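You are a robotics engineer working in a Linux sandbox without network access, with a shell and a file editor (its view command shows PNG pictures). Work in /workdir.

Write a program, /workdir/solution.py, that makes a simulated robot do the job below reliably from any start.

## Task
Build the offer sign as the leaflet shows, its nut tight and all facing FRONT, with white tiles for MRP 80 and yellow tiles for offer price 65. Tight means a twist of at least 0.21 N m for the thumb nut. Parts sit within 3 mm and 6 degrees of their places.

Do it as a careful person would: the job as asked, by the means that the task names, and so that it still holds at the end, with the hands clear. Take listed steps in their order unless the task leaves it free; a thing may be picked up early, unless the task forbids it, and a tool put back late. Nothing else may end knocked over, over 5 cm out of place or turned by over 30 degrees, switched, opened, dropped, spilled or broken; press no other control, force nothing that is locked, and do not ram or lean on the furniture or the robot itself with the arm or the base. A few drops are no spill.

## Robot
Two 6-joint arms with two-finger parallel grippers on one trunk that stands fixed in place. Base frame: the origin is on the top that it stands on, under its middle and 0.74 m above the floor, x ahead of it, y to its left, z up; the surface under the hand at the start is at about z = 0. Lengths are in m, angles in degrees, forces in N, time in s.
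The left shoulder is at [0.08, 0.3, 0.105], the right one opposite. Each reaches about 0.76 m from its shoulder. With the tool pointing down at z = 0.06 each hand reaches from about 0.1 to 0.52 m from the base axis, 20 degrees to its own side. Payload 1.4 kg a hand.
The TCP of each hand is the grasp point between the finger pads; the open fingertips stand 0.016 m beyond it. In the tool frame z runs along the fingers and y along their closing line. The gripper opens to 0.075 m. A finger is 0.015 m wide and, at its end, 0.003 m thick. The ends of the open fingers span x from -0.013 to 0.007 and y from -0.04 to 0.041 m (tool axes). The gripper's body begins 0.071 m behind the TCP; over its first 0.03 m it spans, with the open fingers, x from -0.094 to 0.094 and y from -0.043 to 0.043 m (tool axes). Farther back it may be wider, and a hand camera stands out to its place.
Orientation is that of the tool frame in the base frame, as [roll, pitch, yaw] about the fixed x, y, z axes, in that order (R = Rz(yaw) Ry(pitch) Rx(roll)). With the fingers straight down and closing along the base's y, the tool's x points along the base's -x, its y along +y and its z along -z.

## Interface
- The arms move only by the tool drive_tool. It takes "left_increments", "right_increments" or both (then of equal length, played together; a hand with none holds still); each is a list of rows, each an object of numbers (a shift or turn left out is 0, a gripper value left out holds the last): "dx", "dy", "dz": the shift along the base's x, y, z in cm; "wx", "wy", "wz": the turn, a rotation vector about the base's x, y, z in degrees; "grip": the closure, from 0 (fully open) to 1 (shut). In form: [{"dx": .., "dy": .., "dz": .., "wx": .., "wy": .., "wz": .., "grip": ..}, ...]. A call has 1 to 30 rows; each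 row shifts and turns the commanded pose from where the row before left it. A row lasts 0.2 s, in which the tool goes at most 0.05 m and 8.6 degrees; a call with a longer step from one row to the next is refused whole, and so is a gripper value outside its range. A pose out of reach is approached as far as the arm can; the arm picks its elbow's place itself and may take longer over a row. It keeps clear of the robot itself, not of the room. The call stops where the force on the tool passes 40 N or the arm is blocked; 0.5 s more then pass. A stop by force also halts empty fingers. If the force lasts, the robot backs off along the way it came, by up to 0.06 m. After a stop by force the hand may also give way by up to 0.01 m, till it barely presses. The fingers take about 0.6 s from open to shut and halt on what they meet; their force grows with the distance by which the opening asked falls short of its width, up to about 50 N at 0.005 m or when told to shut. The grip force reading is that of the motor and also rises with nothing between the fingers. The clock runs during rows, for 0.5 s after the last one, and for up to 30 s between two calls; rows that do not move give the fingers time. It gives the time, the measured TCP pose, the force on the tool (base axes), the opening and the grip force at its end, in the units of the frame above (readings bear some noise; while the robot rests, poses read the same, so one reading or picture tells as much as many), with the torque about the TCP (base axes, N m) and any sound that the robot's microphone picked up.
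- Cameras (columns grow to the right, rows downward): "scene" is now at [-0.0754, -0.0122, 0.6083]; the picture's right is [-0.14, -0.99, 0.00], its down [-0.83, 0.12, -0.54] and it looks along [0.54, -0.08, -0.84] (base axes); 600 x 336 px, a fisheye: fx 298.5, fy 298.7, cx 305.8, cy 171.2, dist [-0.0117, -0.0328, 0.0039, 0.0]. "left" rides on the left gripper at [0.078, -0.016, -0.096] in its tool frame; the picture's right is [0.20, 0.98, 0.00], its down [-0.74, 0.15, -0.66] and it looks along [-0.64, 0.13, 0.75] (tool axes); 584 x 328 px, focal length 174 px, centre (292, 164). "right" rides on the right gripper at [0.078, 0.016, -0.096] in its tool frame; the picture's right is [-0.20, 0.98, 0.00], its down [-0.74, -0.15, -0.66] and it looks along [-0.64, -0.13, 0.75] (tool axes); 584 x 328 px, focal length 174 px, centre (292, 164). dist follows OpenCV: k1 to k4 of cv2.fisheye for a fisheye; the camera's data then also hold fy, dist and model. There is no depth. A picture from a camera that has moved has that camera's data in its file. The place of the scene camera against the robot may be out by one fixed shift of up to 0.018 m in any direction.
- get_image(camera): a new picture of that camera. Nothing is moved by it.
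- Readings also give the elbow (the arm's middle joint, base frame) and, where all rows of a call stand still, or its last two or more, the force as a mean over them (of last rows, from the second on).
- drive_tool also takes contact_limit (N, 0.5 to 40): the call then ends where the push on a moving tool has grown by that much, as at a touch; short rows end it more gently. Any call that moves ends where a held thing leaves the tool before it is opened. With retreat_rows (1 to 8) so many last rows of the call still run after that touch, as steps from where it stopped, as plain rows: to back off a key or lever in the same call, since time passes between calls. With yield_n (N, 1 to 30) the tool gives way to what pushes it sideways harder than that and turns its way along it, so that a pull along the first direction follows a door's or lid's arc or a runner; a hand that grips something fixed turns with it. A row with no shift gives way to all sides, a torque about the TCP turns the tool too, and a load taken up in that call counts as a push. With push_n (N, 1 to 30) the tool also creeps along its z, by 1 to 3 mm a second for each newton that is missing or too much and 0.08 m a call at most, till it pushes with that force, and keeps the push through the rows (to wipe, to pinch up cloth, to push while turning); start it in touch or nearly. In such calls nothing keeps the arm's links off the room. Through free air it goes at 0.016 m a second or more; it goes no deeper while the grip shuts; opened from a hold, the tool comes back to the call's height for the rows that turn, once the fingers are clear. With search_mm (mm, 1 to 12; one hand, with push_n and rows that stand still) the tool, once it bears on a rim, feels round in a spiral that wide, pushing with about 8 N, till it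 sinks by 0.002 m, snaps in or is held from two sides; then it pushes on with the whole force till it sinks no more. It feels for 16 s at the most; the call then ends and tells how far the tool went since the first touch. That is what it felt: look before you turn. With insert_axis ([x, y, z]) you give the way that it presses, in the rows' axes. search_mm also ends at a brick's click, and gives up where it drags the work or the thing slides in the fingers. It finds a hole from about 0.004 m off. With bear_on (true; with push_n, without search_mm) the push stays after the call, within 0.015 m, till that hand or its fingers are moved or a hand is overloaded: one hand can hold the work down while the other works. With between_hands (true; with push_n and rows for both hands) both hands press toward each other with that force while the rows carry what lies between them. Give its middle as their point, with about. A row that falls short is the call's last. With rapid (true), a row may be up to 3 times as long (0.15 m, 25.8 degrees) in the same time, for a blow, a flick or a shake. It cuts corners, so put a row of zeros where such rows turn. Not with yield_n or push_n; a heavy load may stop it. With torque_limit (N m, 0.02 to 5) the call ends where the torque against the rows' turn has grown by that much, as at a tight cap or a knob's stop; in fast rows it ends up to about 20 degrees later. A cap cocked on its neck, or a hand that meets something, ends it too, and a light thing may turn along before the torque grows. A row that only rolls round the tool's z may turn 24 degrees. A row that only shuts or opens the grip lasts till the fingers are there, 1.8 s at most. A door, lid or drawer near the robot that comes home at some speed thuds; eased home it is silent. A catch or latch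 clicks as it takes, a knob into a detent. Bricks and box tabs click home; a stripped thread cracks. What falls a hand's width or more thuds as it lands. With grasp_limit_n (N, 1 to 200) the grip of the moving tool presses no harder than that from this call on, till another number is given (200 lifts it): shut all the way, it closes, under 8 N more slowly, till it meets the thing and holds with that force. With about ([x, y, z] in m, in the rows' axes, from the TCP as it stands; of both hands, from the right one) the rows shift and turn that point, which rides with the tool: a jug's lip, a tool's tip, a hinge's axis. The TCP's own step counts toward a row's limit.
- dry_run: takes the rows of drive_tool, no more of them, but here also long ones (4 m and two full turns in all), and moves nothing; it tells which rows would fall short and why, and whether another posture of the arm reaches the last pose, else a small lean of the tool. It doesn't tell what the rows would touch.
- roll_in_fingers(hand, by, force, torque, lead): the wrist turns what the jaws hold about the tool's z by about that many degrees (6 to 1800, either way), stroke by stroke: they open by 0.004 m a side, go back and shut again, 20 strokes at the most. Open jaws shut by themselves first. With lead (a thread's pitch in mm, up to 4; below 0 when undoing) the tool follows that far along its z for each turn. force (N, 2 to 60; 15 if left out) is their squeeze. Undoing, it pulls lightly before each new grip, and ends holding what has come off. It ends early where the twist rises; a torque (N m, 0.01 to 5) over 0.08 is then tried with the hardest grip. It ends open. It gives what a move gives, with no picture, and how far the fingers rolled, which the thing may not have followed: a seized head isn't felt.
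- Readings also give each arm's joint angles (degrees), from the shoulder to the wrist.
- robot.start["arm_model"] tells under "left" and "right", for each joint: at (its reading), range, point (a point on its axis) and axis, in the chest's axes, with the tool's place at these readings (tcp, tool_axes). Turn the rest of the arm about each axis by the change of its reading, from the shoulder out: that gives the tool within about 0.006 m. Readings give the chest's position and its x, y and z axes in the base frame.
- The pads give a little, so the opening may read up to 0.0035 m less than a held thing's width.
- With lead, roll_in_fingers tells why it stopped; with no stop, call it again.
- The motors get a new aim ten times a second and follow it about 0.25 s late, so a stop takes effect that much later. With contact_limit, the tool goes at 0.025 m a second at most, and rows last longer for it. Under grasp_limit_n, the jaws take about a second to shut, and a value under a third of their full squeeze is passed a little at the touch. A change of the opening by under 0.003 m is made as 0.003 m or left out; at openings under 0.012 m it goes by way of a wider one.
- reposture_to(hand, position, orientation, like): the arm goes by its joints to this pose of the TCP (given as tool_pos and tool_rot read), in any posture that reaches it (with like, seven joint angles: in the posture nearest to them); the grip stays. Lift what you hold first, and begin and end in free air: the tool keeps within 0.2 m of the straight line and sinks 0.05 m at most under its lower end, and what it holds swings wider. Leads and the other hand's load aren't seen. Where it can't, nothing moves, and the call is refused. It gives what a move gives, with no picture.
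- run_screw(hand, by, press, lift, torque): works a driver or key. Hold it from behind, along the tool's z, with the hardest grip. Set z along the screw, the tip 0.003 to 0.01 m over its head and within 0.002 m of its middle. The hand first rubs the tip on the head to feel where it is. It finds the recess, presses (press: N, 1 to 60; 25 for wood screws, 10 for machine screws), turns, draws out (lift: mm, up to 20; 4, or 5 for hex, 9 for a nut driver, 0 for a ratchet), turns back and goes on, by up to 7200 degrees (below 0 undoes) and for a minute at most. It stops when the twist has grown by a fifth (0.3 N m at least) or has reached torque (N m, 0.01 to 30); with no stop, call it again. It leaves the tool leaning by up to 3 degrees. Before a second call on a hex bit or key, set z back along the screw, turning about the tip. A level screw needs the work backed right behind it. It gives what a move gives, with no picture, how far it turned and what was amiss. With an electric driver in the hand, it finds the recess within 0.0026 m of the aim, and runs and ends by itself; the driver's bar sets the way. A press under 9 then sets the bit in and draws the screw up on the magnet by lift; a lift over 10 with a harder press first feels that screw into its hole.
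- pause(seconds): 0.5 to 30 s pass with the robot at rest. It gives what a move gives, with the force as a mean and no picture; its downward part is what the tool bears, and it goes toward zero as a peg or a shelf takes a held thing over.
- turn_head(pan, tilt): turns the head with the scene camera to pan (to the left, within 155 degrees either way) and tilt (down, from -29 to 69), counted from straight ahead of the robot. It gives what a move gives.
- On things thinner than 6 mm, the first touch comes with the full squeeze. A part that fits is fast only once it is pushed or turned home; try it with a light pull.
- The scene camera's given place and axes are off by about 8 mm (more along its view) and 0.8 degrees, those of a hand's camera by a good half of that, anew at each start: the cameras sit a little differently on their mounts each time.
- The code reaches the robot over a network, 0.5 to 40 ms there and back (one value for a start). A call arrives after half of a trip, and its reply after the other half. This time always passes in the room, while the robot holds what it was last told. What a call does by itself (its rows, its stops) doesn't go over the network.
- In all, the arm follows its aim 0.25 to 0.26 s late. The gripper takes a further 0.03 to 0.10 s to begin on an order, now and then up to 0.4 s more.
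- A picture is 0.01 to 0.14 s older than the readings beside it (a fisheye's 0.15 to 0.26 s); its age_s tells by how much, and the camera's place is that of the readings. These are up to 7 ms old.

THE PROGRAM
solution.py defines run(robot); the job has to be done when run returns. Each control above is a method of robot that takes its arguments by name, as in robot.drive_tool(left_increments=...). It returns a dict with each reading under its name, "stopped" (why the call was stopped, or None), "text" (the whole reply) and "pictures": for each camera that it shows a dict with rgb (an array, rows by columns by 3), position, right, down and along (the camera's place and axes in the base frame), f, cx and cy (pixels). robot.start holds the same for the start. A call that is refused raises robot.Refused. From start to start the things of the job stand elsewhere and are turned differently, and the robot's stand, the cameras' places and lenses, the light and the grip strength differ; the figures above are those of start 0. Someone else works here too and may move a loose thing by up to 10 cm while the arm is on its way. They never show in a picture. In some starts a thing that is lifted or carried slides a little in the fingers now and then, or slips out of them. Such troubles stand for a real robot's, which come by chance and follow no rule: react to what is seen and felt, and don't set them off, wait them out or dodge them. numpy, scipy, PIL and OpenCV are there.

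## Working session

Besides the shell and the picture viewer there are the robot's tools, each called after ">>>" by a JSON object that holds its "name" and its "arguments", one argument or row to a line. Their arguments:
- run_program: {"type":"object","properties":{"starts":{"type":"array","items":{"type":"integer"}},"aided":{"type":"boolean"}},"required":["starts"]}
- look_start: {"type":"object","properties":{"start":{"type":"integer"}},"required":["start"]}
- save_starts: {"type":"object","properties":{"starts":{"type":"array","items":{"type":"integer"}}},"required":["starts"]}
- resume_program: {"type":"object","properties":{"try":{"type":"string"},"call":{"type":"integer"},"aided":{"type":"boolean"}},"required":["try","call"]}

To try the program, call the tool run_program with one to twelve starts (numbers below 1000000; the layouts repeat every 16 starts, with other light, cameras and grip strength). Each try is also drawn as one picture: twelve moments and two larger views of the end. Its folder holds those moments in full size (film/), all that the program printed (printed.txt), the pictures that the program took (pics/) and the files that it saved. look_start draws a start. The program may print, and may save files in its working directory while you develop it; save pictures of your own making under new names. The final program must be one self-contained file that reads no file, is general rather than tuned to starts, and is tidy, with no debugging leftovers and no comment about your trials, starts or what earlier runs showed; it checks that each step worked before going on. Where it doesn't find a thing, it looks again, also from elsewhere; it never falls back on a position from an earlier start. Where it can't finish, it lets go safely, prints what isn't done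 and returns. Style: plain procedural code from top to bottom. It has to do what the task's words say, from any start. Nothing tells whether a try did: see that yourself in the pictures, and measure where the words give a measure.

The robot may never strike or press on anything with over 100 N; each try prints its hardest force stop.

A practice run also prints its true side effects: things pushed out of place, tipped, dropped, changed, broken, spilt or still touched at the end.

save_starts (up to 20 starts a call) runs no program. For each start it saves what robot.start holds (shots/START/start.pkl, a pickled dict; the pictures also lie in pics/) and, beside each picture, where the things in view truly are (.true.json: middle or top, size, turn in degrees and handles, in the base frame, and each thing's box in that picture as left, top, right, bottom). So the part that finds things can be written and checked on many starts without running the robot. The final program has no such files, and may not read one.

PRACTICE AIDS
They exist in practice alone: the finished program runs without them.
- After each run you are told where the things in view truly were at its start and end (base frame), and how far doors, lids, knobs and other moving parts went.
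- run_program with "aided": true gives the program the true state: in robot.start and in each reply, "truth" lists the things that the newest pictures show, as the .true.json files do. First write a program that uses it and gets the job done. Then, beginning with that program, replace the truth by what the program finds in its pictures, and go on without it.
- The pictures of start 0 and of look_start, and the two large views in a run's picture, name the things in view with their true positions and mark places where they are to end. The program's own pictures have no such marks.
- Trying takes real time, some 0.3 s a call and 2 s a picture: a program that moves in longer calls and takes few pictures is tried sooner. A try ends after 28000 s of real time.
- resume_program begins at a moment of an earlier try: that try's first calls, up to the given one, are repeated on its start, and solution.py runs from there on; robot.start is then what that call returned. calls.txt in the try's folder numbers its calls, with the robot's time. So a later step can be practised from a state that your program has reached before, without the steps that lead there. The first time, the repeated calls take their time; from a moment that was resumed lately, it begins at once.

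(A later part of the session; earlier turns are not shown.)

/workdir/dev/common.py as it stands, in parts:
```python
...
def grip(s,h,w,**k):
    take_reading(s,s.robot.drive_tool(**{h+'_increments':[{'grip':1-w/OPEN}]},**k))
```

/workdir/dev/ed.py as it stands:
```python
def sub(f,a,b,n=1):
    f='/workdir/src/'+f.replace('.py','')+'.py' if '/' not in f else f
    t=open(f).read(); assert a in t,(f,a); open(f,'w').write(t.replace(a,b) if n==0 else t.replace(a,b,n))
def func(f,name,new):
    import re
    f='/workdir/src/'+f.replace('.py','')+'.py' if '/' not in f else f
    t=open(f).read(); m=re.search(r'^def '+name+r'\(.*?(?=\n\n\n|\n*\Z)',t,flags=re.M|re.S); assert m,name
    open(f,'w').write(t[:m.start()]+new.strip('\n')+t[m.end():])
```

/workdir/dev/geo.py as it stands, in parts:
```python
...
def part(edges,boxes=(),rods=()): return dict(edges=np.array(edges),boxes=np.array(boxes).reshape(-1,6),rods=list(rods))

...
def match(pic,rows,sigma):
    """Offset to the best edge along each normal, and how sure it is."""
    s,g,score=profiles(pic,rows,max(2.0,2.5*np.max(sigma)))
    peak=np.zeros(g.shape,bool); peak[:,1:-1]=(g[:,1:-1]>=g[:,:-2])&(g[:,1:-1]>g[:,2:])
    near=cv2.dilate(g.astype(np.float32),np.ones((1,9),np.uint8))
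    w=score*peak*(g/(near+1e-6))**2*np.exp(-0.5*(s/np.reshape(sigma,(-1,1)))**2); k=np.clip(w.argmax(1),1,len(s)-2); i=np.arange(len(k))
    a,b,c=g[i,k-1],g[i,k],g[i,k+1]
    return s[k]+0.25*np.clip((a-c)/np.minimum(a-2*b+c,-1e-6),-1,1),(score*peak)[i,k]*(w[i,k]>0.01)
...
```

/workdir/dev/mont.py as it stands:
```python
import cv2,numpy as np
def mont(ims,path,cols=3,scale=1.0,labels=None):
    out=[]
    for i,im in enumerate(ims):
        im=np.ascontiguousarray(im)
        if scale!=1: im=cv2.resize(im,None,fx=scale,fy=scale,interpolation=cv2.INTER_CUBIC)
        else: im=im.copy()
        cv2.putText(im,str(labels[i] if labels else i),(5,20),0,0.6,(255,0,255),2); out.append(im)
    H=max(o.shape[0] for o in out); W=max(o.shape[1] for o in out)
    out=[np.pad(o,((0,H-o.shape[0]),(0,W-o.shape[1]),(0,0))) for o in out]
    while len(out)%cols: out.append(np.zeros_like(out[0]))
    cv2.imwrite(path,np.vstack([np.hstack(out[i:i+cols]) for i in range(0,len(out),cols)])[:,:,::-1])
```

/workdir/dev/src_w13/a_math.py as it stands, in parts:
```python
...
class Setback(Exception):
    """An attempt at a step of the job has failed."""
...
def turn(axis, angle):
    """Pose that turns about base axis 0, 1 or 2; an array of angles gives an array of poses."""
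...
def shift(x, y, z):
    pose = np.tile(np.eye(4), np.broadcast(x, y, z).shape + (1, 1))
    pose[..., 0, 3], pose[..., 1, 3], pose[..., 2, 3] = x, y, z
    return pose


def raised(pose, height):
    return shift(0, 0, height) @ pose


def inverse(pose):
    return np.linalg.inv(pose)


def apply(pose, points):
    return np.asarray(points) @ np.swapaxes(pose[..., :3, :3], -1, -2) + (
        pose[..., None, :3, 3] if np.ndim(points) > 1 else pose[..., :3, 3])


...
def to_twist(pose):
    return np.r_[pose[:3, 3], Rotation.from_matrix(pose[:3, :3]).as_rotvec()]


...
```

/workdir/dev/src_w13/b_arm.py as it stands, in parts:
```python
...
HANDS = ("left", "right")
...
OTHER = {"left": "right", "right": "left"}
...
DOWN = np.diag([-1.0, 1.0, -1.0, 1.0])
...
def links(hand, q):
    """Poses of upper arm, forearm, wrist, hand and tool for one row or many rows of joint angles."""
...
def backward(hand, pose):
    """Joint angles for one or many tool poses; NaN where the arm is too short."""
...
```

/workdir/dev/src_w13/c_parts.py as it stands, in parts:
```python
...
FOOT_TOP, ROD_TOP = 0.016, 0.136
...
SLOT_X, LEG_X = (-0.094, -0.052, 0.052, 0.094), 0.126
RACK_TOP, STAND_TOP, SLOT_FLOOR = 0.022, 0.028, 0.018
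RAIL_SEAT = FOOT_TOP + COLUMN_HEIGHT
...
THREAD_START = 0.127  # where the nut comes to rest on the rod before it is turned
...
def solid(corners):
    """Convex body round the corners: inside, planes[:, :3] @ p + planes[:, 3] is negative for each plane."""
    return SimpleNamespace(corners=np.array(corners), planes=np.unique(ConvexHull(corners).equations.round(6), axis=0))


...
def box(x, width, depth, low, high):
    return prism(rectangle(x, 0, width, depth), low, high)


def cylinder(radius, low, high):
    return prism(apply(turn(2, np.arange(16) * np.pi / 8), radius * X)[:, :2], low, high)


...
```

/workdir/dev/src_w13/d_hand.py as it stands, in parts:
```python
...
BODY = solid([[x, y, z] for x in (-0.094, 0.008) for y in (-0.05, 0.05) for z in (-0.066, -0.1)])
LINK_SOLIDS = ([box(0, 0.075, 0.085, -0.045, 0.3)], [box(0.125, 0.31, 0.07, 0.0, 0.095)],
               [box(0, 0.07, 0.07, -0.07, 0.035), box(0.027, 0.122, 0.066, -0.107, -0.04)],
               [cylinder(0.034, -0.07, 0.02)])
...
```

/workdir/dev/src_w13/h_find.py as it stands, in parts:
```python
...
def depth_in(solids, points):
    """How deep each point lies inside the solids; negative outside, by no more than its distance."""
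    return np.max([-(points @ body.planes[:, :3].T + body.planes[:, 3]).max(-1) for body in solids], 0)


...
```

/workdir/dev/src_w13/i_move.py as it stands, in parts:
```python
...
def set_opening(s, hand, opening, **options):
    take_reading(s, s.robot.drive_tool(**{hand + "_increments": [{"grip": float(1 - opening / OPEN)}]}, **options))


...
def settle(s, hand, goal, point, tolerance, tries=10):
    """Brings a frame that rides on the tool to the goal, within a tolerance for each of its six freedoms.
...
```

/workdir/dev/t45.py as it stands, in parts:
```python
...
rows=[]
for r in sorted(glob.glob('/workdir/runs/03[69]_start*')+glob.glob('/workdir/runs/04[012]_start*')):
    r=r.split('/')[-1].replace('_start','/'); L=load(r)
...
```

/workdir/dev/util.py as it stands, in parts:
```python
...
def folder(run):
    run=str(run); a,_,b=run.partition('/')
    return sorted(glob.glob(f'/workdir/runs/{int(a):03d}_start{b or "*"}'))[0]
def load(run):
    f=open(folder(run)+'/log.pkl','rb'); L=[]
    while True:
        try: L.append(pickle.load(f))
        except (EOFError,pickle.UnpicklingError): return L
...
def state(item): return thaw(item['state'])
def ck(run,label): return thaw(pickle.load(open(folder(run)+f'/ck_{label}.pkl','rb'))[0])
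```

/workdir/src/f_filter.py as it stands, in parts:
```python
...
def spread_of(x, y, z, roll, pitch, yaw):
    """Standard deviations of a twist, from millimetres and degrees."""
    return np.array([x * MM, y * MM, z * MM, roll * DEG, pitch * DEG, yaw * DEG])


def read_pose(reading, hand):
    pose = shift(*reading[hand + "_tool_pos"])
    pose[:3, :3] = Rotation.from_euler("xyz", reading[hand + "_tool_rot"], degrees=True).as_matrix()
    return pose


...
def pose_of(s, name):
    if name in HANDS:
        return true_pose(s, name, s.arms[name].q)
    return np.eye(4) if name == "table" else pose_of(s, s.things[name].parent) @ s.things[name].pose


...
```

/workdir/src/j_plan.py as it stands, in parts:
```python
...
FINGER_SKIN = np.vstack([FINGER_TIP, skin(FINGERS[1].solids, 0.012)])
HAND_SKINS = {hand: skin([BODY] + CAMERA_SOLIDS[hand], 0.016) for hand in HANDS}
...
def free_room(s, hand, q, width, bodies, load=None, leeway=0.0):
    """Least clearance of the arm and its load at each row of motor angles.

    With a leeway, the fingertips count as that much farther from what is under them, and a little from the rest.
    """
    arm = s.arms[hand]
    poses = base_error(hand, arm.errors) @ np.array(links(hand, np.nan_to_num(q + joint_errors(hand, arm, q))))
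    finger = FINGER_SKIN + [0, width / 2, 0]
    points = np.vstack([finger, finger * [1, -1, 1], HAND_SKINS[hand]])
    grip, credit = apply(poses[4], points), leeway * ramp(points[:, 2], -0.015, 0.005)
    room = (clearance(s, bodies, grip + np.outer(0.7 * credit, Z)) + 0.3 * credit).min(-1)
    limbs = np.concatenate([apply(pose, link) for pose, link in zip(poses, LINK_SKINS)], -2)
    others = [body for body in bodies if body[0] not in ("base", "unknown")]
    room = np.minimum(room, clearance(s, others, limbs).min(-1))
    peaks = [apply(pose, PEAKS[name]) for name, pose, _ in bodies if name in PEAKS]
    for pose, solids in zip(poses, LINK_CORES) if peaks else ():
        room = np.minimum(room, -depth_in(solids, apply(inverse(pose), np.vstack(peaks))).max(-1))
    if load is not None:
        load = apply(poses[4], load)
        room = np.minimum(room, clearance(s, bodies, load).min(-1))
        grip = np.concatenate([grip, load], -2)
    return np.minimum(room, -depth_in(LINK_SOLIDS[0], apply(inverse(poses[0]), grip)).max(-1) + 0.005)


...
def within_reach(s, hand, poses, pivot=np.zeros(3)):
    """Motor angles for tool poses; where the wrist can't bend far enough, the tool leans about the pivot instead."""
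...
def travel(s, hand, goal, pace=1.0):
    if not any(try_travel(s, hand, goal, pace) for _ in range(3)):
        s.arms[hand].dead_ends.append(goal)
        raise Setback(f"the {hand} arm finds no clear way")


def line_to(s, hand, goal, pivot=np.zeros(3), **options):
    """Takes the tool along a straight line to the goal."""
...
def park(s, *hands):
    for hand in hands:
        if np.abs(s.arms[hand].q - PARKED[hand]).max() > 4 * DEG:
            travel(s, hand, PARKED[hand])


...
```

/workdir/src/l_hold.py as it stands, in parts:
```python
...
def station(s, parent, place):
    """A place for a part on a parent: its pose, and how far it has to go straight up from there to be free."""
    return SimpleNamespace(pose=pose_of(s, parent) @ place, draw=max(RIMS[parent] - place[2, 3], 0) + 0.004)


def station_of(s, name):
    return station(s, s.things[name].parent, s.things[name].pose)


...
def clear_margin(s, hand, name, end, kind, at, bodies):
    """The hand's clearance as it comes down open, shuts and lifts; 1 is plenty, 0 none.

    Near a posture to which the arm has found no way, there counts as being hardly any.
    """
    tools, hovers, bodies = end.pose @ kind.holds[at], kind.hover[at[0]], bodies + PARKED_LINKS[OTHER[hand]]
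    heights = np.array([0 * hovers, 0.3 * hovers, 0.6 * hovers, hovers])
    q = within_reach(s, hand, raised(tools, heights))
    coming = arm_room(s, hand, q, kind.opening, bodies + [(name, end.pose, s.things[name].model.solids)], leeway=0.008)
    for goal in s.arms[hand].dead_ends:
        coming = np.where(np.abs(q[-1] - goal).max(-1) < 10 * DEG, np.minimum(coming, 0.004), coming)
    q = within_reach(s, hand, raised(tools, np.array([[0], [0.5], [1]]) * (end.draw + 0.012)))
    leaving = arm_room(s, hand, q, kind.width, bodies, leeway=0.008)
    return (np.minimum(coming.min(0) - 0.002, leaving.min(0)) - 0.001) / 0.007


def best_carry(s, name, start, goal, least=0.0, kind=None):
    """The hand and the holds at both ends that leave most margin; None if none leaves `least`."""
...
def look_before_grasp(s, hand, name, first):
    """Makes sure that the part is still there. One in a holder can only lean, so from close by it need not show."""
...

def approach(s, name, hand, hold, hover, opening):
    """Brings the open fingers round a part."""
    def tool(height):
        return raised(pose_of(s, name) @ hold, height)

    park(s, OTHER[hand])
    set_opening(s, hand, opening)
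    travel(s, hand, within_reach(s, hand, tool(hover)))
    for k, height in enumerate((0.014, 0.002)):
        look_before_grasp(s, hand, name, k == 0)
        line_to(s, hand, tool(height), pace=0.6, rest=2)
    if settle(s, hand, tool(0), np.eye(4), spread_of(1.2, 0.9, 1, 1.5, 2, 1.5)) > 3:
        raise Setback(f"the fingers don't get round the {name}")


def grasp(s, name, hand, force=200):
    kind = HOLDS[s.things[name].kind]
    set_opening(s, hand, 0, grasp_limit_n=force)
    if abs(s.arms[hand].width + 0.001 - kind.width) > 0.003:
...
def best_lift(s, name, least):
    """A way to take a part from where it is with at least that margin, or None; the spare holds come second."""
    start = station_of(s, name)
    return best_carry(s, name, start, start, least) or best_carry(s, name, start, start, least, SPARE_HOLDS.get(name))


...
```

```bash
cd /workdir/dev && cat > t46.py <<'EOF'
from util import *
def own(h,q,w):
    poses=np.array(links(h,q)); f=FINGER_SKIN+[0,w/2,0]; P=np.vstack([f,f*[1,-1,1],HAND_SKINS[h]])
    loc=apply(inverse(poses[0])@poses[4],P); d=-depth_in(LINK_SOLIDS[0],loc); k=d.argmin()
    return (d[k]*1e3).round(),(P[k]*1e3).round(),(loc[k]*1e3).round()
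for r,h,n in (('42/130','right',398),('42/132','right',316),('42/130','right',316),('40/114','right',584),('41/126','right',286),('39/103','right',496),('36/82','right',681),('36/83','right',184),('41/135','right',525),('39/1011','right',535)):
    x=[x for x in load(r) if x['n']==n][0]['reply']; q=backward(h,read_pose(x,h))
    print(r,n,*own(h,q,x[h+'_width']),x[h+'_width'],x[h+'_wrist_force'])
    if n==398: print([l for l in x['text'].split('\n') if not re.match(r'(left|right|time|chest|head)',l)], [ (k,v) for k,v in x.items() if k not in('text','pictures','truth') and not k.startswith(('left','chest','head'))])
EOF
python t46.py
```

```text
42/130 398 2.0 [  8.  39. -24.] [ 39. -44. -17.] 0.0549 [-5.9, 6.3, 22.2]
[] [('stopped', None), ('time_s', 604.2), ('right_tool_pos', [0.1455, -0.2262, 0.0734]), ('right_tool_rot', [174.1, -16.8, -47.9]), ('right_wrist_force', [-5.9, 6.3, 22.2]), ('right_ft_torque', [-0.09, 0.63, -0.22]), ('right_width', 0.0549), ('right_gripper_force', 0.3), ('right_joint angles', [76.0, -19.7, 0.0, 137.9, 76.3, 100.4, -53.9]), ('right_elbow', [0.0431, -0.3671, 0.3541]), ('right hand out of reach, approached as far as the arm can', "row 4 (row 4: the arm would meet the robot's body; short by 0.003 m and 0.0 degrees)"), ("right joints allow a turn about the tool's z of", [0.0, -10.0])]
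42/132 316 -3.0 [ 74.  37. -89.] [ 31. -39. -17.] 0.0307 [0.5, -1.9, 8.3]
42/130 316 3.0 [  9. -43. -57.] [ 40.  -2. -41.] 0.0364 [-1.3, -2.2, -0.6]
40/114 584 0.0 [103.  -3. -82.] [38. -2. 71.] 0.0112 [0.9, -1.0, -1.0]
41/126 286 1.0 [ 85.  37. -82.] [ 34. -44. -23.] 0.0518 [0.3, -0.2, 4.0]
39/103 496 10.0 [-29. -33. -37.] [ 47.  46. -47.] 0.0338 [0.4, 1.1, 2.7]
36/82 681 4.0 [103.  37. -82.] [ 41. -21.  73.] 0.0111 [-2.1, 2.0, -0.4]
36/83 184 4.0 [103.  37. -82.] [ 41. -46.  -2.] 0.0034 [0.0, 3.3, -1.7]
41/135 525 12.0 [-29. -33. -37.] [ 49.  38. -56.] 0.0336 [-1.8, -1.0, -0.8]
39/1011 535 9.0 [103.  37. -82.] [ 46. -47. 103.] 0.0112 [-0.8, -3.6, -4.9]
```

```bash
cd /workdir/dev && grep -n "^def solid" -A32 ../src/*.py | cut -d- -f3- | head -50; python - <<'EOF'
from ed import *
sub('j_plan','''        s.arms[hand].dead_ends.append(goal)
''','')
func('l_hold','approach','''
def approach(s, name, hand, hold, hover, opening):
    """Brings the open fingers round a part. Till they are there, the posture over it counts as a dead end."""
    def tool(height):
        return raised(pose_of(s, name) @ hold, height)

    park(s, OTHER[hand])
    set_opening(s, hand, opening)
    dead_ends = s.arms[hand].dead_ends
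    dead_ends.append(within_reach(s, hand, tool(hover)))
    travel(s, hand, dead_ends[-1])
    for k, height in enumerate((0.014, 0.002)):
        look_before_grasp(s, hand, name, k == 0)
        line_to(s, hand, tool(height), pace=0.6, rest=2)
    if settle(s, hand, tool(0), np.eye(4), spread_of(1.2, 0.9, 1, 1.5, 2, 1.5)) > 3:
        raise Setback(f"the fingers don't get round the {name}")
    dead_ends.pop()
''')
sub('l_hold','Near a posture to which the arm has found no way, there counts as being hardly any.','Near a dead end it counts as hardly any, so that another hold is tried.')
sub('d_hand','''LINK_SOLIDS = ([box(0, 0.075, 0.085, -0.045, 0.3)], [box(0.125, 0.31, 0.07, 0.0, 0.095)],''','''SHOULDER_HOUSING = solid(apply(turn(0, np.pi / 2), cylinder(0.05, -0.053, 0.053).corners))
LINK_SOLIDS = ([box(0, 0.075, 0.085, -0.045, 0.3), SHOULDER_HOUSING], [box(0.125, 0.31, 0.07, 0.0, 0.095)],''')
EOF
cat > t47.py <<'EOF'
from util import *
import util
full=list(LINK_SOLIDS[0])
seats={'column':('foot',shift(0,0,FOOT_TOP)),'rail':('foot',shift(0,0,RAIL_SEAT)),'nut':('foot',shift(0,0,THREAD_START))}
for f in sorted(glob.glob('/workdir/runs/04[01]_start*/notes.txt')):
    r=f.split('/')[-2].replace('_start','/'); L=load(r); out=[]
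    for l in open(f):
        m=re.match(r'#(\d+) \S+ PICK (tile \d|\w+) (left|right) (\S+)',l)
        if not m or float(m[4])>0.99: continue
        s=[state(x) for x in L if x['state'] and x['n']<=int(m[1])][-1]; st=station_of(s,m[2]); ms=[]
        for so in (full[:1],full):
            LINK_SOLIDS[0][:]=so; c=best_carry(s,m[2],st,st); ms.append(round(float(c.margin),2) if c else None)
        if ms[0]!=ms[1]: out.append((m[2],m[4],ms))
    if out: print(r,out,flush=True)
EOF
timeout 500 python t47.py
```

```text
../src/c_parts.py:57:def solid(corners):
    """Convex body round the corners: inside, planes[:, :3] @ p + planes[:, 3] is negative for each plane."""
    return SimpleNamespace(corners=np.array(corners), planes=np.unique(ConvexHull(corners).equations.round(6), axis=0))


def prism(corners, low, high):
    return solid([[x, y, z] for x, y in corners for z in (low, high)])


def box(x, width, depth, low, high):
    return prism(rectangle(x, 0, width, depth), low, high)


def cylinder(radius, low, high):
    return prism(apply(turn(2, np.arange(16) * np.pi / 8), radius * X)[:, :2], low, high)


def model(edges, solids=(), rods=(), creases=True):
    """Rods are upright cylinders on the part's axis: radius, bottom, top, material, samples."""
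    solids = list(solids) + [cylinder(*rod[:3]) for rod in rods]
    return SimpleNamespace(edges=np.array(edges), solids=solids, rods=rods, creases=creases)


def foot_model():
    x, y, radius, dark = 0.0614, 0.0364, 0.0182, (DARK, DARK)
    edges = outline(rectangle(0, -0.038, 0.09, 0.02), FOOT_TOP, Z, (YELLOW, DARK), (14, 6), printed=True)
    for normal, z in ((Z, 0.0155), (-Z, 0.0026)):
        for k, corner in enumerate(((x, y), (-x, y), (-x, -y), (x, -y))):
            edges += ring(np.r_[corner, z], radius, normal, 1, dark, 4, k * np.pi / 2, np.pi / 2)
        for out, half, far, count in ((X, y, x, 10), (-X, y, x, 10), (Y, x, y, 16), (-Y, x, y, 16)):
            along, middle = np.cross(normal, out) * half, out * (far + radius) + z * Z
            edges += line(middle - along, middle + along, normal, out, dark, count)
    plate = prism(np.vstack([rectangle(0, 0, 0.134, 0.109), rectangle(0, 0, 0.159, 0.084)]), 0.003, 0.0155)Traceback (most recent call last):
  File "/workdir/dev/t47.py", line 10, in <module>
    s=[state(x) for x in L if x['state'] and x['n']<=int(m[1])][-1]; st=station_of(s,m[2]); ms=[]
                                                                        ~~~~~~~~~~^^^^^^^^
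  File "/workdir/src/l_hold.py", line 57, in station_of
    return station(s, s.things[name].parent, s.things[name].pose)
                      ~~~~~~~~^^^^^^
KeyError: 'nut'
```

```bash
cd /workdir/dev && sed -i 's/\[-1\]; st=station_of(s,m\[2\]); ms=\[\]/[-1]\n        if m[2] not in s.things: continue\n        st=station_of(s,m[2]); ms=[]/' t47.py && timeout 560 python t47.py; echo done
```

```text
done
```

```bash
cd /workdir/dev && cat > t48.py <<'EOF'
from util import *
def own(h,q,w):
    poses=np.array(links(h,q)); f=FINGER_SKIN+[0,w/2,0]; P=np.vstack([f,f*[1,-1,1],HAND_SKINS[h]])
    return (-depth_in([SHOULDER_HOUSING],apply(inverse(poses[0])@poses[4],P))).min(-1)
rows=[]
for r in sorted(glob.glob('/workdir/runs/03[69]_start*')+glob.glob('/workdir/runs/04[01]_start*')):
    r=r.split('/')[-1].replace('_start','/'); L=load(r); N=open(folder(r)+'/notes.txt').readlines()
    for h in HANDS:
        R=[x for x in L if h+'_tool_pos' in x['reply']]
        q=np.array([backward(h,read_pose(x['reply'],h)) for x in R]); d=own(h,q,.04); k=d.argmin()
        if d[k]<0.012: rows.append((round(d[k]*1e3),r,h[0],R[k]['n'],[' '.join(l.split()[2:6]) for l in N if re.search('PICK|PUSH|SLIDE',l) and int(l.split()[0][1:])<=R[k]['n']][-1:]))
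for x in sorted(rows): print(*x)
s=ck('41/126','step1'); 
full=list(LINK_SOLIDS[0])
for so in (full[:1],full):
    LINK_SOLIDS[0][:]=so; st=station_of(s,'rail'); c=best_carry(s,'rail',st,station(s,'foot',shift(0,0,RAIL_SEAT))); print(c and (c.hand,c.margin,to_twist(c.hold@DOWN)*U), best_lift(s,'rail',0.3).margin)
EOF
timeout 560 python t48.py
```

```text
-9 041/126 r 284 ['PICK rail right 0.854']
-8 036/83 r 182 ['PUSH right [ 47.5']
-2 040/114 r 46 ['PUSH right [ -41.7']
0 039/103 r 499 ['PICK tile 2 right']
0 041/103 r 678 ['PICK tile 2 right']
0 041/151 r 556 ['PICK tile 2 right']
1 036/82 r 49 ['PUSH right [ -41.7']
4 041/135 r 525 ['PICK tile 2 right']
7 040/118 r 556 ['PICK tile 0 right']
7 041/119 r 552 ['PICK tile 2 right']
8 039/102 r 671 ['PICK tile 0 right']
8 040/115 l 99 ['PICK column left 0.802']
8 041/122 r 67 ['PICK column right 0.999']
8 041/167 r 614 ['PICK tile 2 right']
9 036/86 r 551 ['PICK tile 2 right']
9 041/119 l 159 ['PUSH left [ 47.5']
10 036/89 r 337 ['PICK column right 1']
11 036/75 r 54 ['PICK column right 1']
11 036/90 r 65 ['PICK column right 0.92']
11 039/99 r 94 ['PUSH right [ 49.3']
('right', np.float64(0.8539891355400914), array([  0.  ,   0.  ,  22.5 ,  10.99,  -0.  , 179.68])) 1.0
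('left', np.float64(0.1357004979419564), array([  0. ,   0. ,  22.5,   0. , -28. ,   0. ])) 1.0
```

```bash
cd /workdir/dev && python - <<'EOF'
from ed import *
sub('d_hand','[box(0, 0.075, 0.085, -0.045, 0.3), SHOULDER_HOUSING]','[box(0, 0.075, 0.085, -0.045, 0.3)]')
sub('j_plan','''    return np.minimum(room, -depth_in(LINK_SOLIDS[0], apply(inverse(poses[0]), grip)).max(-1) + 0.005)
''','''    grip = apply(inverse(poses[0]), grip)
    housing = depth_in([SHOULDER_HOUSING], grip[..., :2 * len(finger), :]).max(-1)
    return np.minimum(room, 0.005 - np.maximum(depth_in(LINK_SOLIDS[0], grip).max(-1), housing))
''')
EOF
cat > t49.py <<'EOF'
from util import *
import util
H=SHOULDER_HOUSING; far=solid(H.corners+5)
def both(f):
    out=[]
    for h in (far,H):
        util.SHOULDER_HOUSING=h; c=f(); out.append(c and (c.hand,round(float(c.margin),2),(to_twist(c.hold@DOWN)*U).round().tolist()))
    return out
s=ck('41/126','step1'); print(both(lambda:best_carry(s,'rail',station_of(s,'rail'),station(s,'foot',shift(0,0,RAIL_SEAT)))))
for r in ('41/103','41/151','41/135','41/119','41/167','40/118','39/102'):
    for k,n in ((3,'tile 2'),(4,'tile 0')):
        s=ck(r,f'step{k}'); a,b=both(lambda:best_carry(s,n,station_of(s,n),station(s,'rail',shift(SLOT_X[k-3],0,SLOT_FLOOR))))
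        print(r,n,a,b if a!=b else 'same')
s=[state(x) for x in load('42/130') if x['state'] and x['n']<=401][-1]
print(both(lambda:best_carry(s,'nut',station_of(s,'nut'),station(s,'foot',shift(0,0,THREAD_START)))))
EOF
python t49.py
```

```text
[('right', 0.85, [0.0, 0.0, 22.0, 11.0, -0.0, 180.0]), ('right', 0.85, [0.0, 0.0, 22.0, 11.0, -0.0, 180.0])]
41/103 tile 2 ('right', 0.7, [0.0, 0.0, 53.0, 0.0, 21.0, 0.0]) ('right', 0.25, [0.0, 0.0, 44.0, 0.0, 14.0, 0.0])
41/103 tile 0 ('left', 1.0, [0.0, 0.0, 53.0, 0.0, -14.0, 0.0]) same
41/151 tile 2 ('right', 0.7, [0.0, 0.0, 53.0, 0.0, 21.0, 0.0]) ('right', 0.75, [0.0, 0.0, 44.0, 44.0, -0.0, 175.0])
41/151 tile 0 ('left', 1.0, [0.0, 0.0, 53.0, 0.0, -14.0, 0.0]) same
41/135 tile 2 ('right', 0.54, [0.0, 0.0, 44.0, 0.0, 14.0, 0.0]) ('right', 0.75, [0.0, 0.0, 44.0, 54.0, -0.0, 172.0])
41/135 tile 0 ('left', 1.0, [0.0, 0.0, 53.0, 0.0, -14.0, 0.0]) same
41/119 tile 2 ('right', 0.96, [0.0, 0.0, 53.0, 54.0, -0.0, 172.0]) same
41/119 tile 0 ('left', 1.0, [0.0, 0.0, 53.0, 0.0, -14.0, 0.0]) same
41/167 tile 2 ('right', 1.0, [0.0, 0.0, 53.0, 44.0, -0.0, 175.0]) same
41/167 tile 0 ('left', 1.0, [0.0, 0.0, 53.0, 0.0, -14.0, 0.0]) same
40/118 tile 2 ('right', 0.74, [0.0, 0.0, 44.0, 33.0, -0.0, 177.0]) same
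40/118 tile 0 ('right', 1.0, [0.0, 0.0, 53.0, 44.0, -0.0, 175.0]) same
39/102 tile 2 ('right', 0.93, [0.0, 0.0, 53.0, 33.0, -0.0, 177.0]) same
39/102 tile 0 ('right', 1.0, [0.0, 0.0, 53.0, 44.0, -0.0, 175.0]) same
[('right', 0.68, [0.0, 0.0, 20.0, 14.0, 9.0, -112.0]), ('right', 0.68, [0.0, 0.0, 20.0, 14.0, 9.0, -112.0])]
```

```bash
cd /workdir && ls . src dev | head -150 && grep -n "HOUSING\|housing" src/*.py
```

```text
.:
build.py
dev
final.py
pics
runs
shots
solution.py
src
start0
v

dev:
B12.pkl
B8.pkl
B8b.pkl
L8.pkl
ba.py
c1.py
c2.py
c3.py
c4.py
cal.py
calib.py
chk.py
common.py
digits.pkl
drop.py
e1.py
e2.py
e3.py
e4.py
e5.py
e6.py
ed.py
ends.py
f1.py
f2.py
f3.py
f4.py
f5.py
f6.py
f7.py
f8.py
final_038.py
geo.py
hem.py
hook.py
k1.py
k2.py
k3.py
k4.py
k5.py
kin.py
kin0.py
lay0.pkl
lay1.pkl
lay10.pkl
lay11.pkl
lay12.pkl
lay13.pkl
lay14.pkl
lay15.pkl
lay2.pkl
lay3.pkl
lay4.pkl
lay5.pkl
lay6.pkl
lay7.pkl
lay8.pkl
lay9.pkl
lg.py
mont.py
mot0.py
mounts.pkl
n.sh
new.txt
o1.txt
o2.txt
old.txt
s1.py
s2.py
s3.py
s4.py
s5.py
s6.py
src_w10
src_w11
src_w12
src_w13
src_w3
src_w7
src_w8
src_w9
t1.py
t10.py
t11.py
t12.py
t13.py
t14.py
t15.py
t16.py
t17.py
t18.py
t19.py
t2.py
t20.py
t21.py
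t22.py
t23.py
t24.py
t25.py
t26.py
t27.py
t28.py
t29.py
t3.py
t30.py
t31.py
t32.py
t33.py
t34.py
t35.py
t36.py
t37.py
t38.py
t39.py
t4.py
t40.py
t41.py
t42.py
t43.py
t44.py
t45.py
t46.py
t47.py
t48.py
t49.py
t5.py
t6.py
t7.py
t8.py
t8o.py
t9.py
tr.py
util.py
util_old.py
vw.py
x1.py
x2.py
src/d_hand.py:12:SHOULDER_HOUSING = solid(apply(turn(0, np.pi / 2), cylinder(0.05, -0.053, 0.053).corners))
src/j_plan.py:88:    housing = depth_in([SHOULDER_HOUSING], grip[..., :2 * len(finger), :]).max(-1)
src/j_plan.py:89:    return np.minimum(room, 0.005 - np.maximum(depth_in(LINK_SOLIDS[0], grip).max(-1), housing))
```

```bash
cd /workdir && cat src/j_plan.py
```

```text
from i_move import *
# ---------------------------------------------------------------- room to move

AMPLE = 0.04  # a clearance beyond this counts for nothing more
ARM_BERTH = 0.025  # extra room that one arm leaves the other
LEAST_OUTREACH = 0.05  # with the wrist nearer to the arm's first axis, the arm can't follow a path of the tool
PARKED = {hand: np.array([30 * SIDE[hand], -10, 80, 65, 0, 0]) * DEG for hand in HANDS}
PARKED_LINKS = {hand: [(hand + " link", *link) for link in zip(links(hand, PARKED[hand]), LINK_SOLIDS[:2])]
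                for hand in HANDS}


def skin(solids, spacing):
    """Points spread over the surfaces of the solids."""
    points = []
    for body in solids:
        for a, b, c in body.corners[ConvexHull(body.corners).simplices]:
            count = int(3 * max(np.linalg.norm(b - a), np.linalg.norm(c - a), np.linalg.norm(c - b)) / spacing) + 1
            u, v = np.tril_indices(count + 1)
            points.append(a + np.outer(count - u, b - a) / count + np.outer(v, c - a) / count)
    corners = [body.corners for body in solids]
    points, kept = np.vstack(corners + points), []
    while len(points):
        kept.append(points[0])
        points = points[np.linalg.norm(points - points[0], axis=1) > 0.75 * spacing]
    return np.array(kept)


FINGER_SKIN = np.vstack([FINGER_TIP, skin(FINGERS[1].solids, 0.012)])
HAND_SKINS = {hand: skin([BODY] + CAMERA_SOLIDS[hand], 0.016) for hand in HANDS}
LINK_SKINS = [skin(solids, spacing) for solids, spacing in zip(LINK_SOLIDS, (0.05, 0.045, 0.028, 0.03))]
LINK_SKINS[0] = LINK_SKINS[0][LINK_SKINS[0][:, 2] > 0.05]  # the shoulder itself can't give way
# Peaks could pass between the points of a link's skin, so they are met with its core.
PEAKS = {"header": np.linspace([-0.132, 0, HEADER_HEIGHT], [0.132, 0, HEADER_HEIGHT], 14), "foot": ROD_TOP * Z[None]}
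LINK_CORES = [[cylinder(0.036, 0, 0.3)], *LINK_SOLIDS[1:]]
PART_SKINS = {kind: skin(part.solids, 0.014) for kind, part in MODELS.items()}


def skin_of(s, name):
    return apply(pose_of(s, name), PART_SKINS[s.things[name].kind])


def clearance(s, bodies, points, table=True):
    """Distance of each point from the bodies, the clutter and, unless it is left out, the table top."""
    flat = points.reshape(-1, 3)
    room = np.minimum(flat[:, 2], AMPLE) if table else np.full(len(flat), AMPLE)
    if s.clutter is not None:
        cells = (flat - np.r_[GRID[0, 0], 0]) / (2 * CELL)
        room = np.minimum(room, ndimage.map_coordinates(s.clutter, cells.T, order=1, mode="nearest"))
    x, y, z = np.ascontiguousarray(flat.T)
    for name, pose, solids in bodies:
        corners, berth = apply(pose, np.vstack([body.corners for body in solids])), ARM_BERTH * name.startswith(HANDS)
        low, high = corners.min(0) - AMPLE - berth, corners.max(0) + AMPLE + berth
        near = np.flatnonzero((z < high[2]) & (z > low[2]) & (y < high[1]) & (y > low[1])
                              & (x < high[0]) & (x > low[0]))
        if len(near):
            room[near] = np.minimum(room[near], -depth_in(solids, apply(inverse(pose), flat[near])) - berth)
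    return room.reshape(points.shape[:-1])


def obstacles(s, hands, without=()):
    """All bodies but these hands' own, what they hold, and the parts named."""
    skipped = list(without) + [name for hand in hands for name in riders_of(s, hand)]
    return [body for body in all_bodies(s) if not body[0].startswith(tuple(hands)) and body[0] not in skipped]


def free_room(s, hand, q, width, bodies, load=None, leeway=0.0):
    """Least clearance of the arm and its load at each row of motor angles.

    With a leeway, the fingertips count as that much farther from what is under them, and a little from the rest.
    """
    arm = s.arms[hand]
    poses = base_error(hand, arm.errors) @ np.array(links(hand, np.nan_to_num(q + joint_errors(hand, arm, q))))
    finger = FINGER_SKIN + [0, width / 2, 0]
    points = np.vstack([finger, finger * [1, -1, 1], HAND_SKINS[hand]])
    grip, credit = apply(poses[4], points), leeway * ramp(points[:, 2], -0.015, 0.005)
    room = (clearance(s, bodies, grip + np.outer(0.7 * credit, Z)) + 0.3 * credit).min(-1)
    limbs = np.concatenate([apply(pose, link) for pose, link in zip(poses, LINK_SKINS)], -2)
    others = [body for body in bodies if body[0] not in ("base", "unknown")]
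    room = np.minimum(room, clearance(s, others, limbs).min(-1))
    peaks = [apply(pose, PEAKS[name]) for name, pose, _ in bodies if name in PEAKS]
    for pose, solids in zip(poses, LINK_CORES) if peaks else ():
        room = np.minimum(room, -depth_in(solids, apply(inverse(pose), np.vstack(peaks))).max(-1))
    if load is not None:
        load = apply(poses[4], load)
        room = np.minimum(room, clearance(s, bodies, load).min(-1))
        grip = np.concatenate([grip, load], -2)
    grip = apply(inverse(poses[0]), grip)
    housing = depth_in([SHOULDER_HOUSING], grip[..., :2 * len(finger), :]).max(-1)
    return np.minimum(room, 0.005 - np.maximum(depth_in(LINK_SOLIDS[0], grip).max(-1), housing))


def outreach(hand, q):
    """How far the wrist stands out from the arm's first axis."""
    q = np.nan_to_num(q)
    return apply(turn(2, -q[..., 0]) @ inverse(BASE[hand]) @ links(hand, q)[3], np.zeros(3))[..., 0]


def arm_room(s, hand, q, width, bodies, load=None, leeway=0.0):
    """The free room, or -1 in postures that the arm isn't to take."""
    allowed = (joint_room(q) > -0.2 * DEG) & (outreach(hand, q) > LEAST_OUTREACH)
    return np.where(allowed, free_room(s, hand, q, width, bodies, load, leeway), -1)


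def load_of(s, hand):
    """Points on all that the hand carries, in the tool's frame, or None."""
    points = [apply(relative(s, name, hand)[0], PART_SKINS[s.things[name].kind]) for name in riders_of(s, hand)]
    return np.vstack(points) if points else None


def within_reach(s, hand, poses, pivot=np.zeros(3)):
    """Motor angles for tool poses; where the wrist can't bend far enough, the tool leans about the pivot instead."""
    q = motor_angles(s, hand, poses)
    for _ in range(10):
        excess = np.nan_to_num(np.maximum(q[..., 3] - JOINT_HIGH[3] + 0.1 * DEG, 0))
        if excess.max() < 0.1 * DEG:
            break
        centre = shift(*np.moveaxis(apply(poses, pivot), -1, 0)) @ turn(2, np.nan_to_num(q[..., 0]))
        poses = centre @ turn(1, -0.7 * excess) @ inverse(centre) @ poses
        q = motor_angles(s, hand, poses)
    return q


def leg_is_clear(s, hand, a, b, trip):
    """Whether the straight way between two sets of angles is clear; near the trip's ends less room will do."""
    arm, q = s.arms[hand], np.linspace(a, b, int(np.abs(b - a).max() / (2.5 * DEG)) + 2)
    if outreach(hand, q).min() < min(LEAST_OUTREACH, outreach(hand, arm.q) - 0.002):
        return False
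    needed = np.min([0.7 * room + 0.03 * trip.berth * np.abs(q - end).max(1) / DEG for end, room in trip.ends], 0)
    needed = np.minimum(needed, trip.berth)
    return all((free_room(s, hand, q[k::3], arm.width, trip.bodies, trip.load) > needed[k::3]).all()
               for k in range(min(3, len(q))))


def waypoints(s, hand, start, goal, trip):
    """Clear postures to pass through: first those straight above the ends, then random ones along the way."""
    above = within_reach(s, hand, raised(true_pose(s, hand, start), np.array([0.04, 0.09])))
    above = np.vstack([above, within_reach(s, hand, raised(true_pose(s, hand, goal), np.array([0.04, 0.09])))])
    mix, size = s.random.uniform(-0.1, 1.1, (400, 1)).clip(0, 1), s.random.uniform(0.1, 1.5, (400, 1))
    detours = size * s.random.normal([0, -25, -25, 0, 0, 0], [8, 8, 12, 14, 8, 15], (400, 6)) * DEG
    vias = np.clip(start + mix * (goal - start) + detours, JOINT_LOW + 2 * DEG, JOINT_HIGH - 2 * DEG)
    vias = vias[np.argsort(np.linalg.norm(vias - start, axis=1) + np.linalg.norm(vias - goal, axis=1))]
    vias = vias[arm_room(s, hand, vias, s.arms[hand].width, trip.bodies, trip.load) > trip.berth + 0.002]
    return list(above[joint_room(above) > -0.2 * DEG]) + list(vias[::max(1, len(vias) // 50)])


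def route(s, hand, goal, trip):
    """Motor angles that lead to the goal within the trip's berth, by way of up to two postures, or None."""
    start, outs, ins = s.arms[hand].q, [], []
    if leg_is_clear(s, hand, start, goal, trip):
        return [goal]
    for via in waypoints(s, hand, start, goal, trip):
        leaves, arrives = (leg_is_clear(s, hand, end, via, trip) for end in (start, goal))
        if leaves and arrives:
            return [via, via, goal]
        pairs = [(via, other) for other in ins[:2] + ins[2:][-2:]] * leaves
        pairs += [(other, via) for other in outs[:2] + outs[2:][-2:]] * arrives
        for first, second in pairs:
            if leg_is_clear(s, hand, first, second, trip):
                return [first, first, second, second, goal]
        outs, ins = outs + [via] * leaves, ins + [via] * arrives
    return None


def try_travel(s, hand, goal, pace=1.0):
    """Goes to the motor angles by the widest way, the slower the narrower it is; tells whether there is one."""
    arm, trip = s.arms[hand], SimpleNamespace(bodies=obstacles(s, [hand]), load=load_of(s, hand))
    rooms = np.array([free_room(s, hand, arm.q, arm.width, trip.bodies, trip.load),
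                      arm_room(s, hand, goal, arm.width, trip.bodies, trip.load)])
    note("trip", hand, float(rooms[0] * 1e3), float(rooms[1] * 1e3), float(outreach(hand, arm.q) * 1e3))
    trip.ends = list(zip((arm.q, goal), np.minimum(rooms, rooms / 0.7) - 0.001))
    for trip.berth in (0.02, 0.014, 0.011, 0.009, 0.007) if rooms[1] > -0.005 else ():
        path = route(s, hand, goal, trip)
        if path is not None:
            follow_freely(s, hand, path, pace=np.clip(min(trip.berth, rooms[1]) / 0.02, 0.4, pace))
            return True
    return False


def travel(s, hand, goal, pace=1.0):
    if not any(try_travel(s, hand, goal, pace) for _ in range(3)):
        raise Setback(f"the {hand} arm finds no clear way")


def line_to(s, hand, goal, pivot=np.zeros(3), **options):
    """Takes the tool along a straight line to the goal."""
    start = pose_of(s, hand)
    twist = to_twist(inverse(start) @ goal)
    count = int(max(np.linalg.norm(twist[:3]) / 0.008, np.linalg.norm(twist[3:]) / (4 * DEG))) + 1
    poses = np.array([start @ from_twist(twist * k / count) for k in range(1, count + 1)])
    follow(s, hand, within_reach(s, hand, poses, pivot), **options)


def park(s, *hands):
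    for hand in hands:
        if np.abs(s.arms[hand].q - PARKED[hand]).max() > 4 * DEG:
            travel(s, hand, PARKED[hand])


def viewpoints(s, hand, spots, weigh, keep_clear=()):
    """Worth and motor angles of postures in which the hand's camera sees the spots; `weigh` rates lines of sight."""
    def angles(low, high):
        return s.random.uniform(low, high, 14000) * DEG

    arm, mount, middle = s.arms[hand], s.things[hand + " camera"].pose, spots.mean(0)
    azimuth = np.arctan2(*(middle - BASE[hand][:3, 3])[1::-1])
    eyes = (turn(2, azimuth + angles(-60, 60)) @ turn(1, angles(-75, 25)) @ turn(0, angles(-40, 40))
            @ turn(2, angles(-110, 110)) @ DOWN @ mount)
    sight = (eyes @ turn(0, angles(-5, 28)) @ turn(1, angles(-45, 45)))[:, :3, 2]
    distance = s.random.uniform(0.11, 0.4, len(eyes))
    eyes[:, :3, 3] = middle - distance[:, None] * sight
    q, seen = motor_angles(s, hand, eyes @ inverse(mount)), apply(inverse(eyes), spots)
    worth = weigh(sight) * (joint_room(q) > 4 * DEG) * (np.abs(q[:, 4]) < 42 * DEG) / (distance + 0.08)
    q, eyes, seen, worth = (values[worth > 0] for values in (q, eyes, seen, worth))
    shows = (np.abs(seen[..., 0]) < 1.4 * seen[..., 2]) & (np.abs(seen[..., 1]) < 0.85 * seen[..., 2])
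    fingers = [(finger_offset(s, hand, side), FINGERS[side].solids) for side in FINGERS]
    for pose, solids in [(np.eye(4), [BODY])] + fingers:
        shows &= ~hides(solids, (inverse(pose) @ mount)[:3, 3], apply(inverse(pose) @ mount, seen), 3 * MM)
    bodies, views = obstacles(s, [hand]), []
    for _, pose, solids in bodies:
        if depth_in(solids, apply(inverse(pose), middle)) > -0.25:
            shows &= ~hides(solids, (inverse(pose) @ eyes)[:, None, :3, 3], apply(inverse(pose), spots), -1 * MM)
    worth *= shows.mean(1) ** 2 / (1 + 0.06 * np.linalg.norm(q - arm.q, axis=1))
    ranked = np.argsort(-worth)[:(worth > 0).sum()]
    while len(ranked) and len(views) < 6:
        batch, ranked = ranked[:100], ranked[100:]
        clear = batch[arm_room(s, hand, q[batch], arm.width, bodies + list(keep_clear)) > 0.028]
        views += [(worth[k], hand, q[k]) for k in clear]
    return views


def go_to_view(s, hands, spots, weigh, keep_clear=()):
    """Brings the camera of one of the hands to where it sees the spots best; gives that hand, or None."""
    views = [view for hand in hands for view in viewpoints(s, hand, spots, weigh, keep_clear)]
    views.sort(key=lambda view: -view[0])
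    return next((hand for _, hand, goal in views[:5] if try_travel(s, hand, goal)), None)
```

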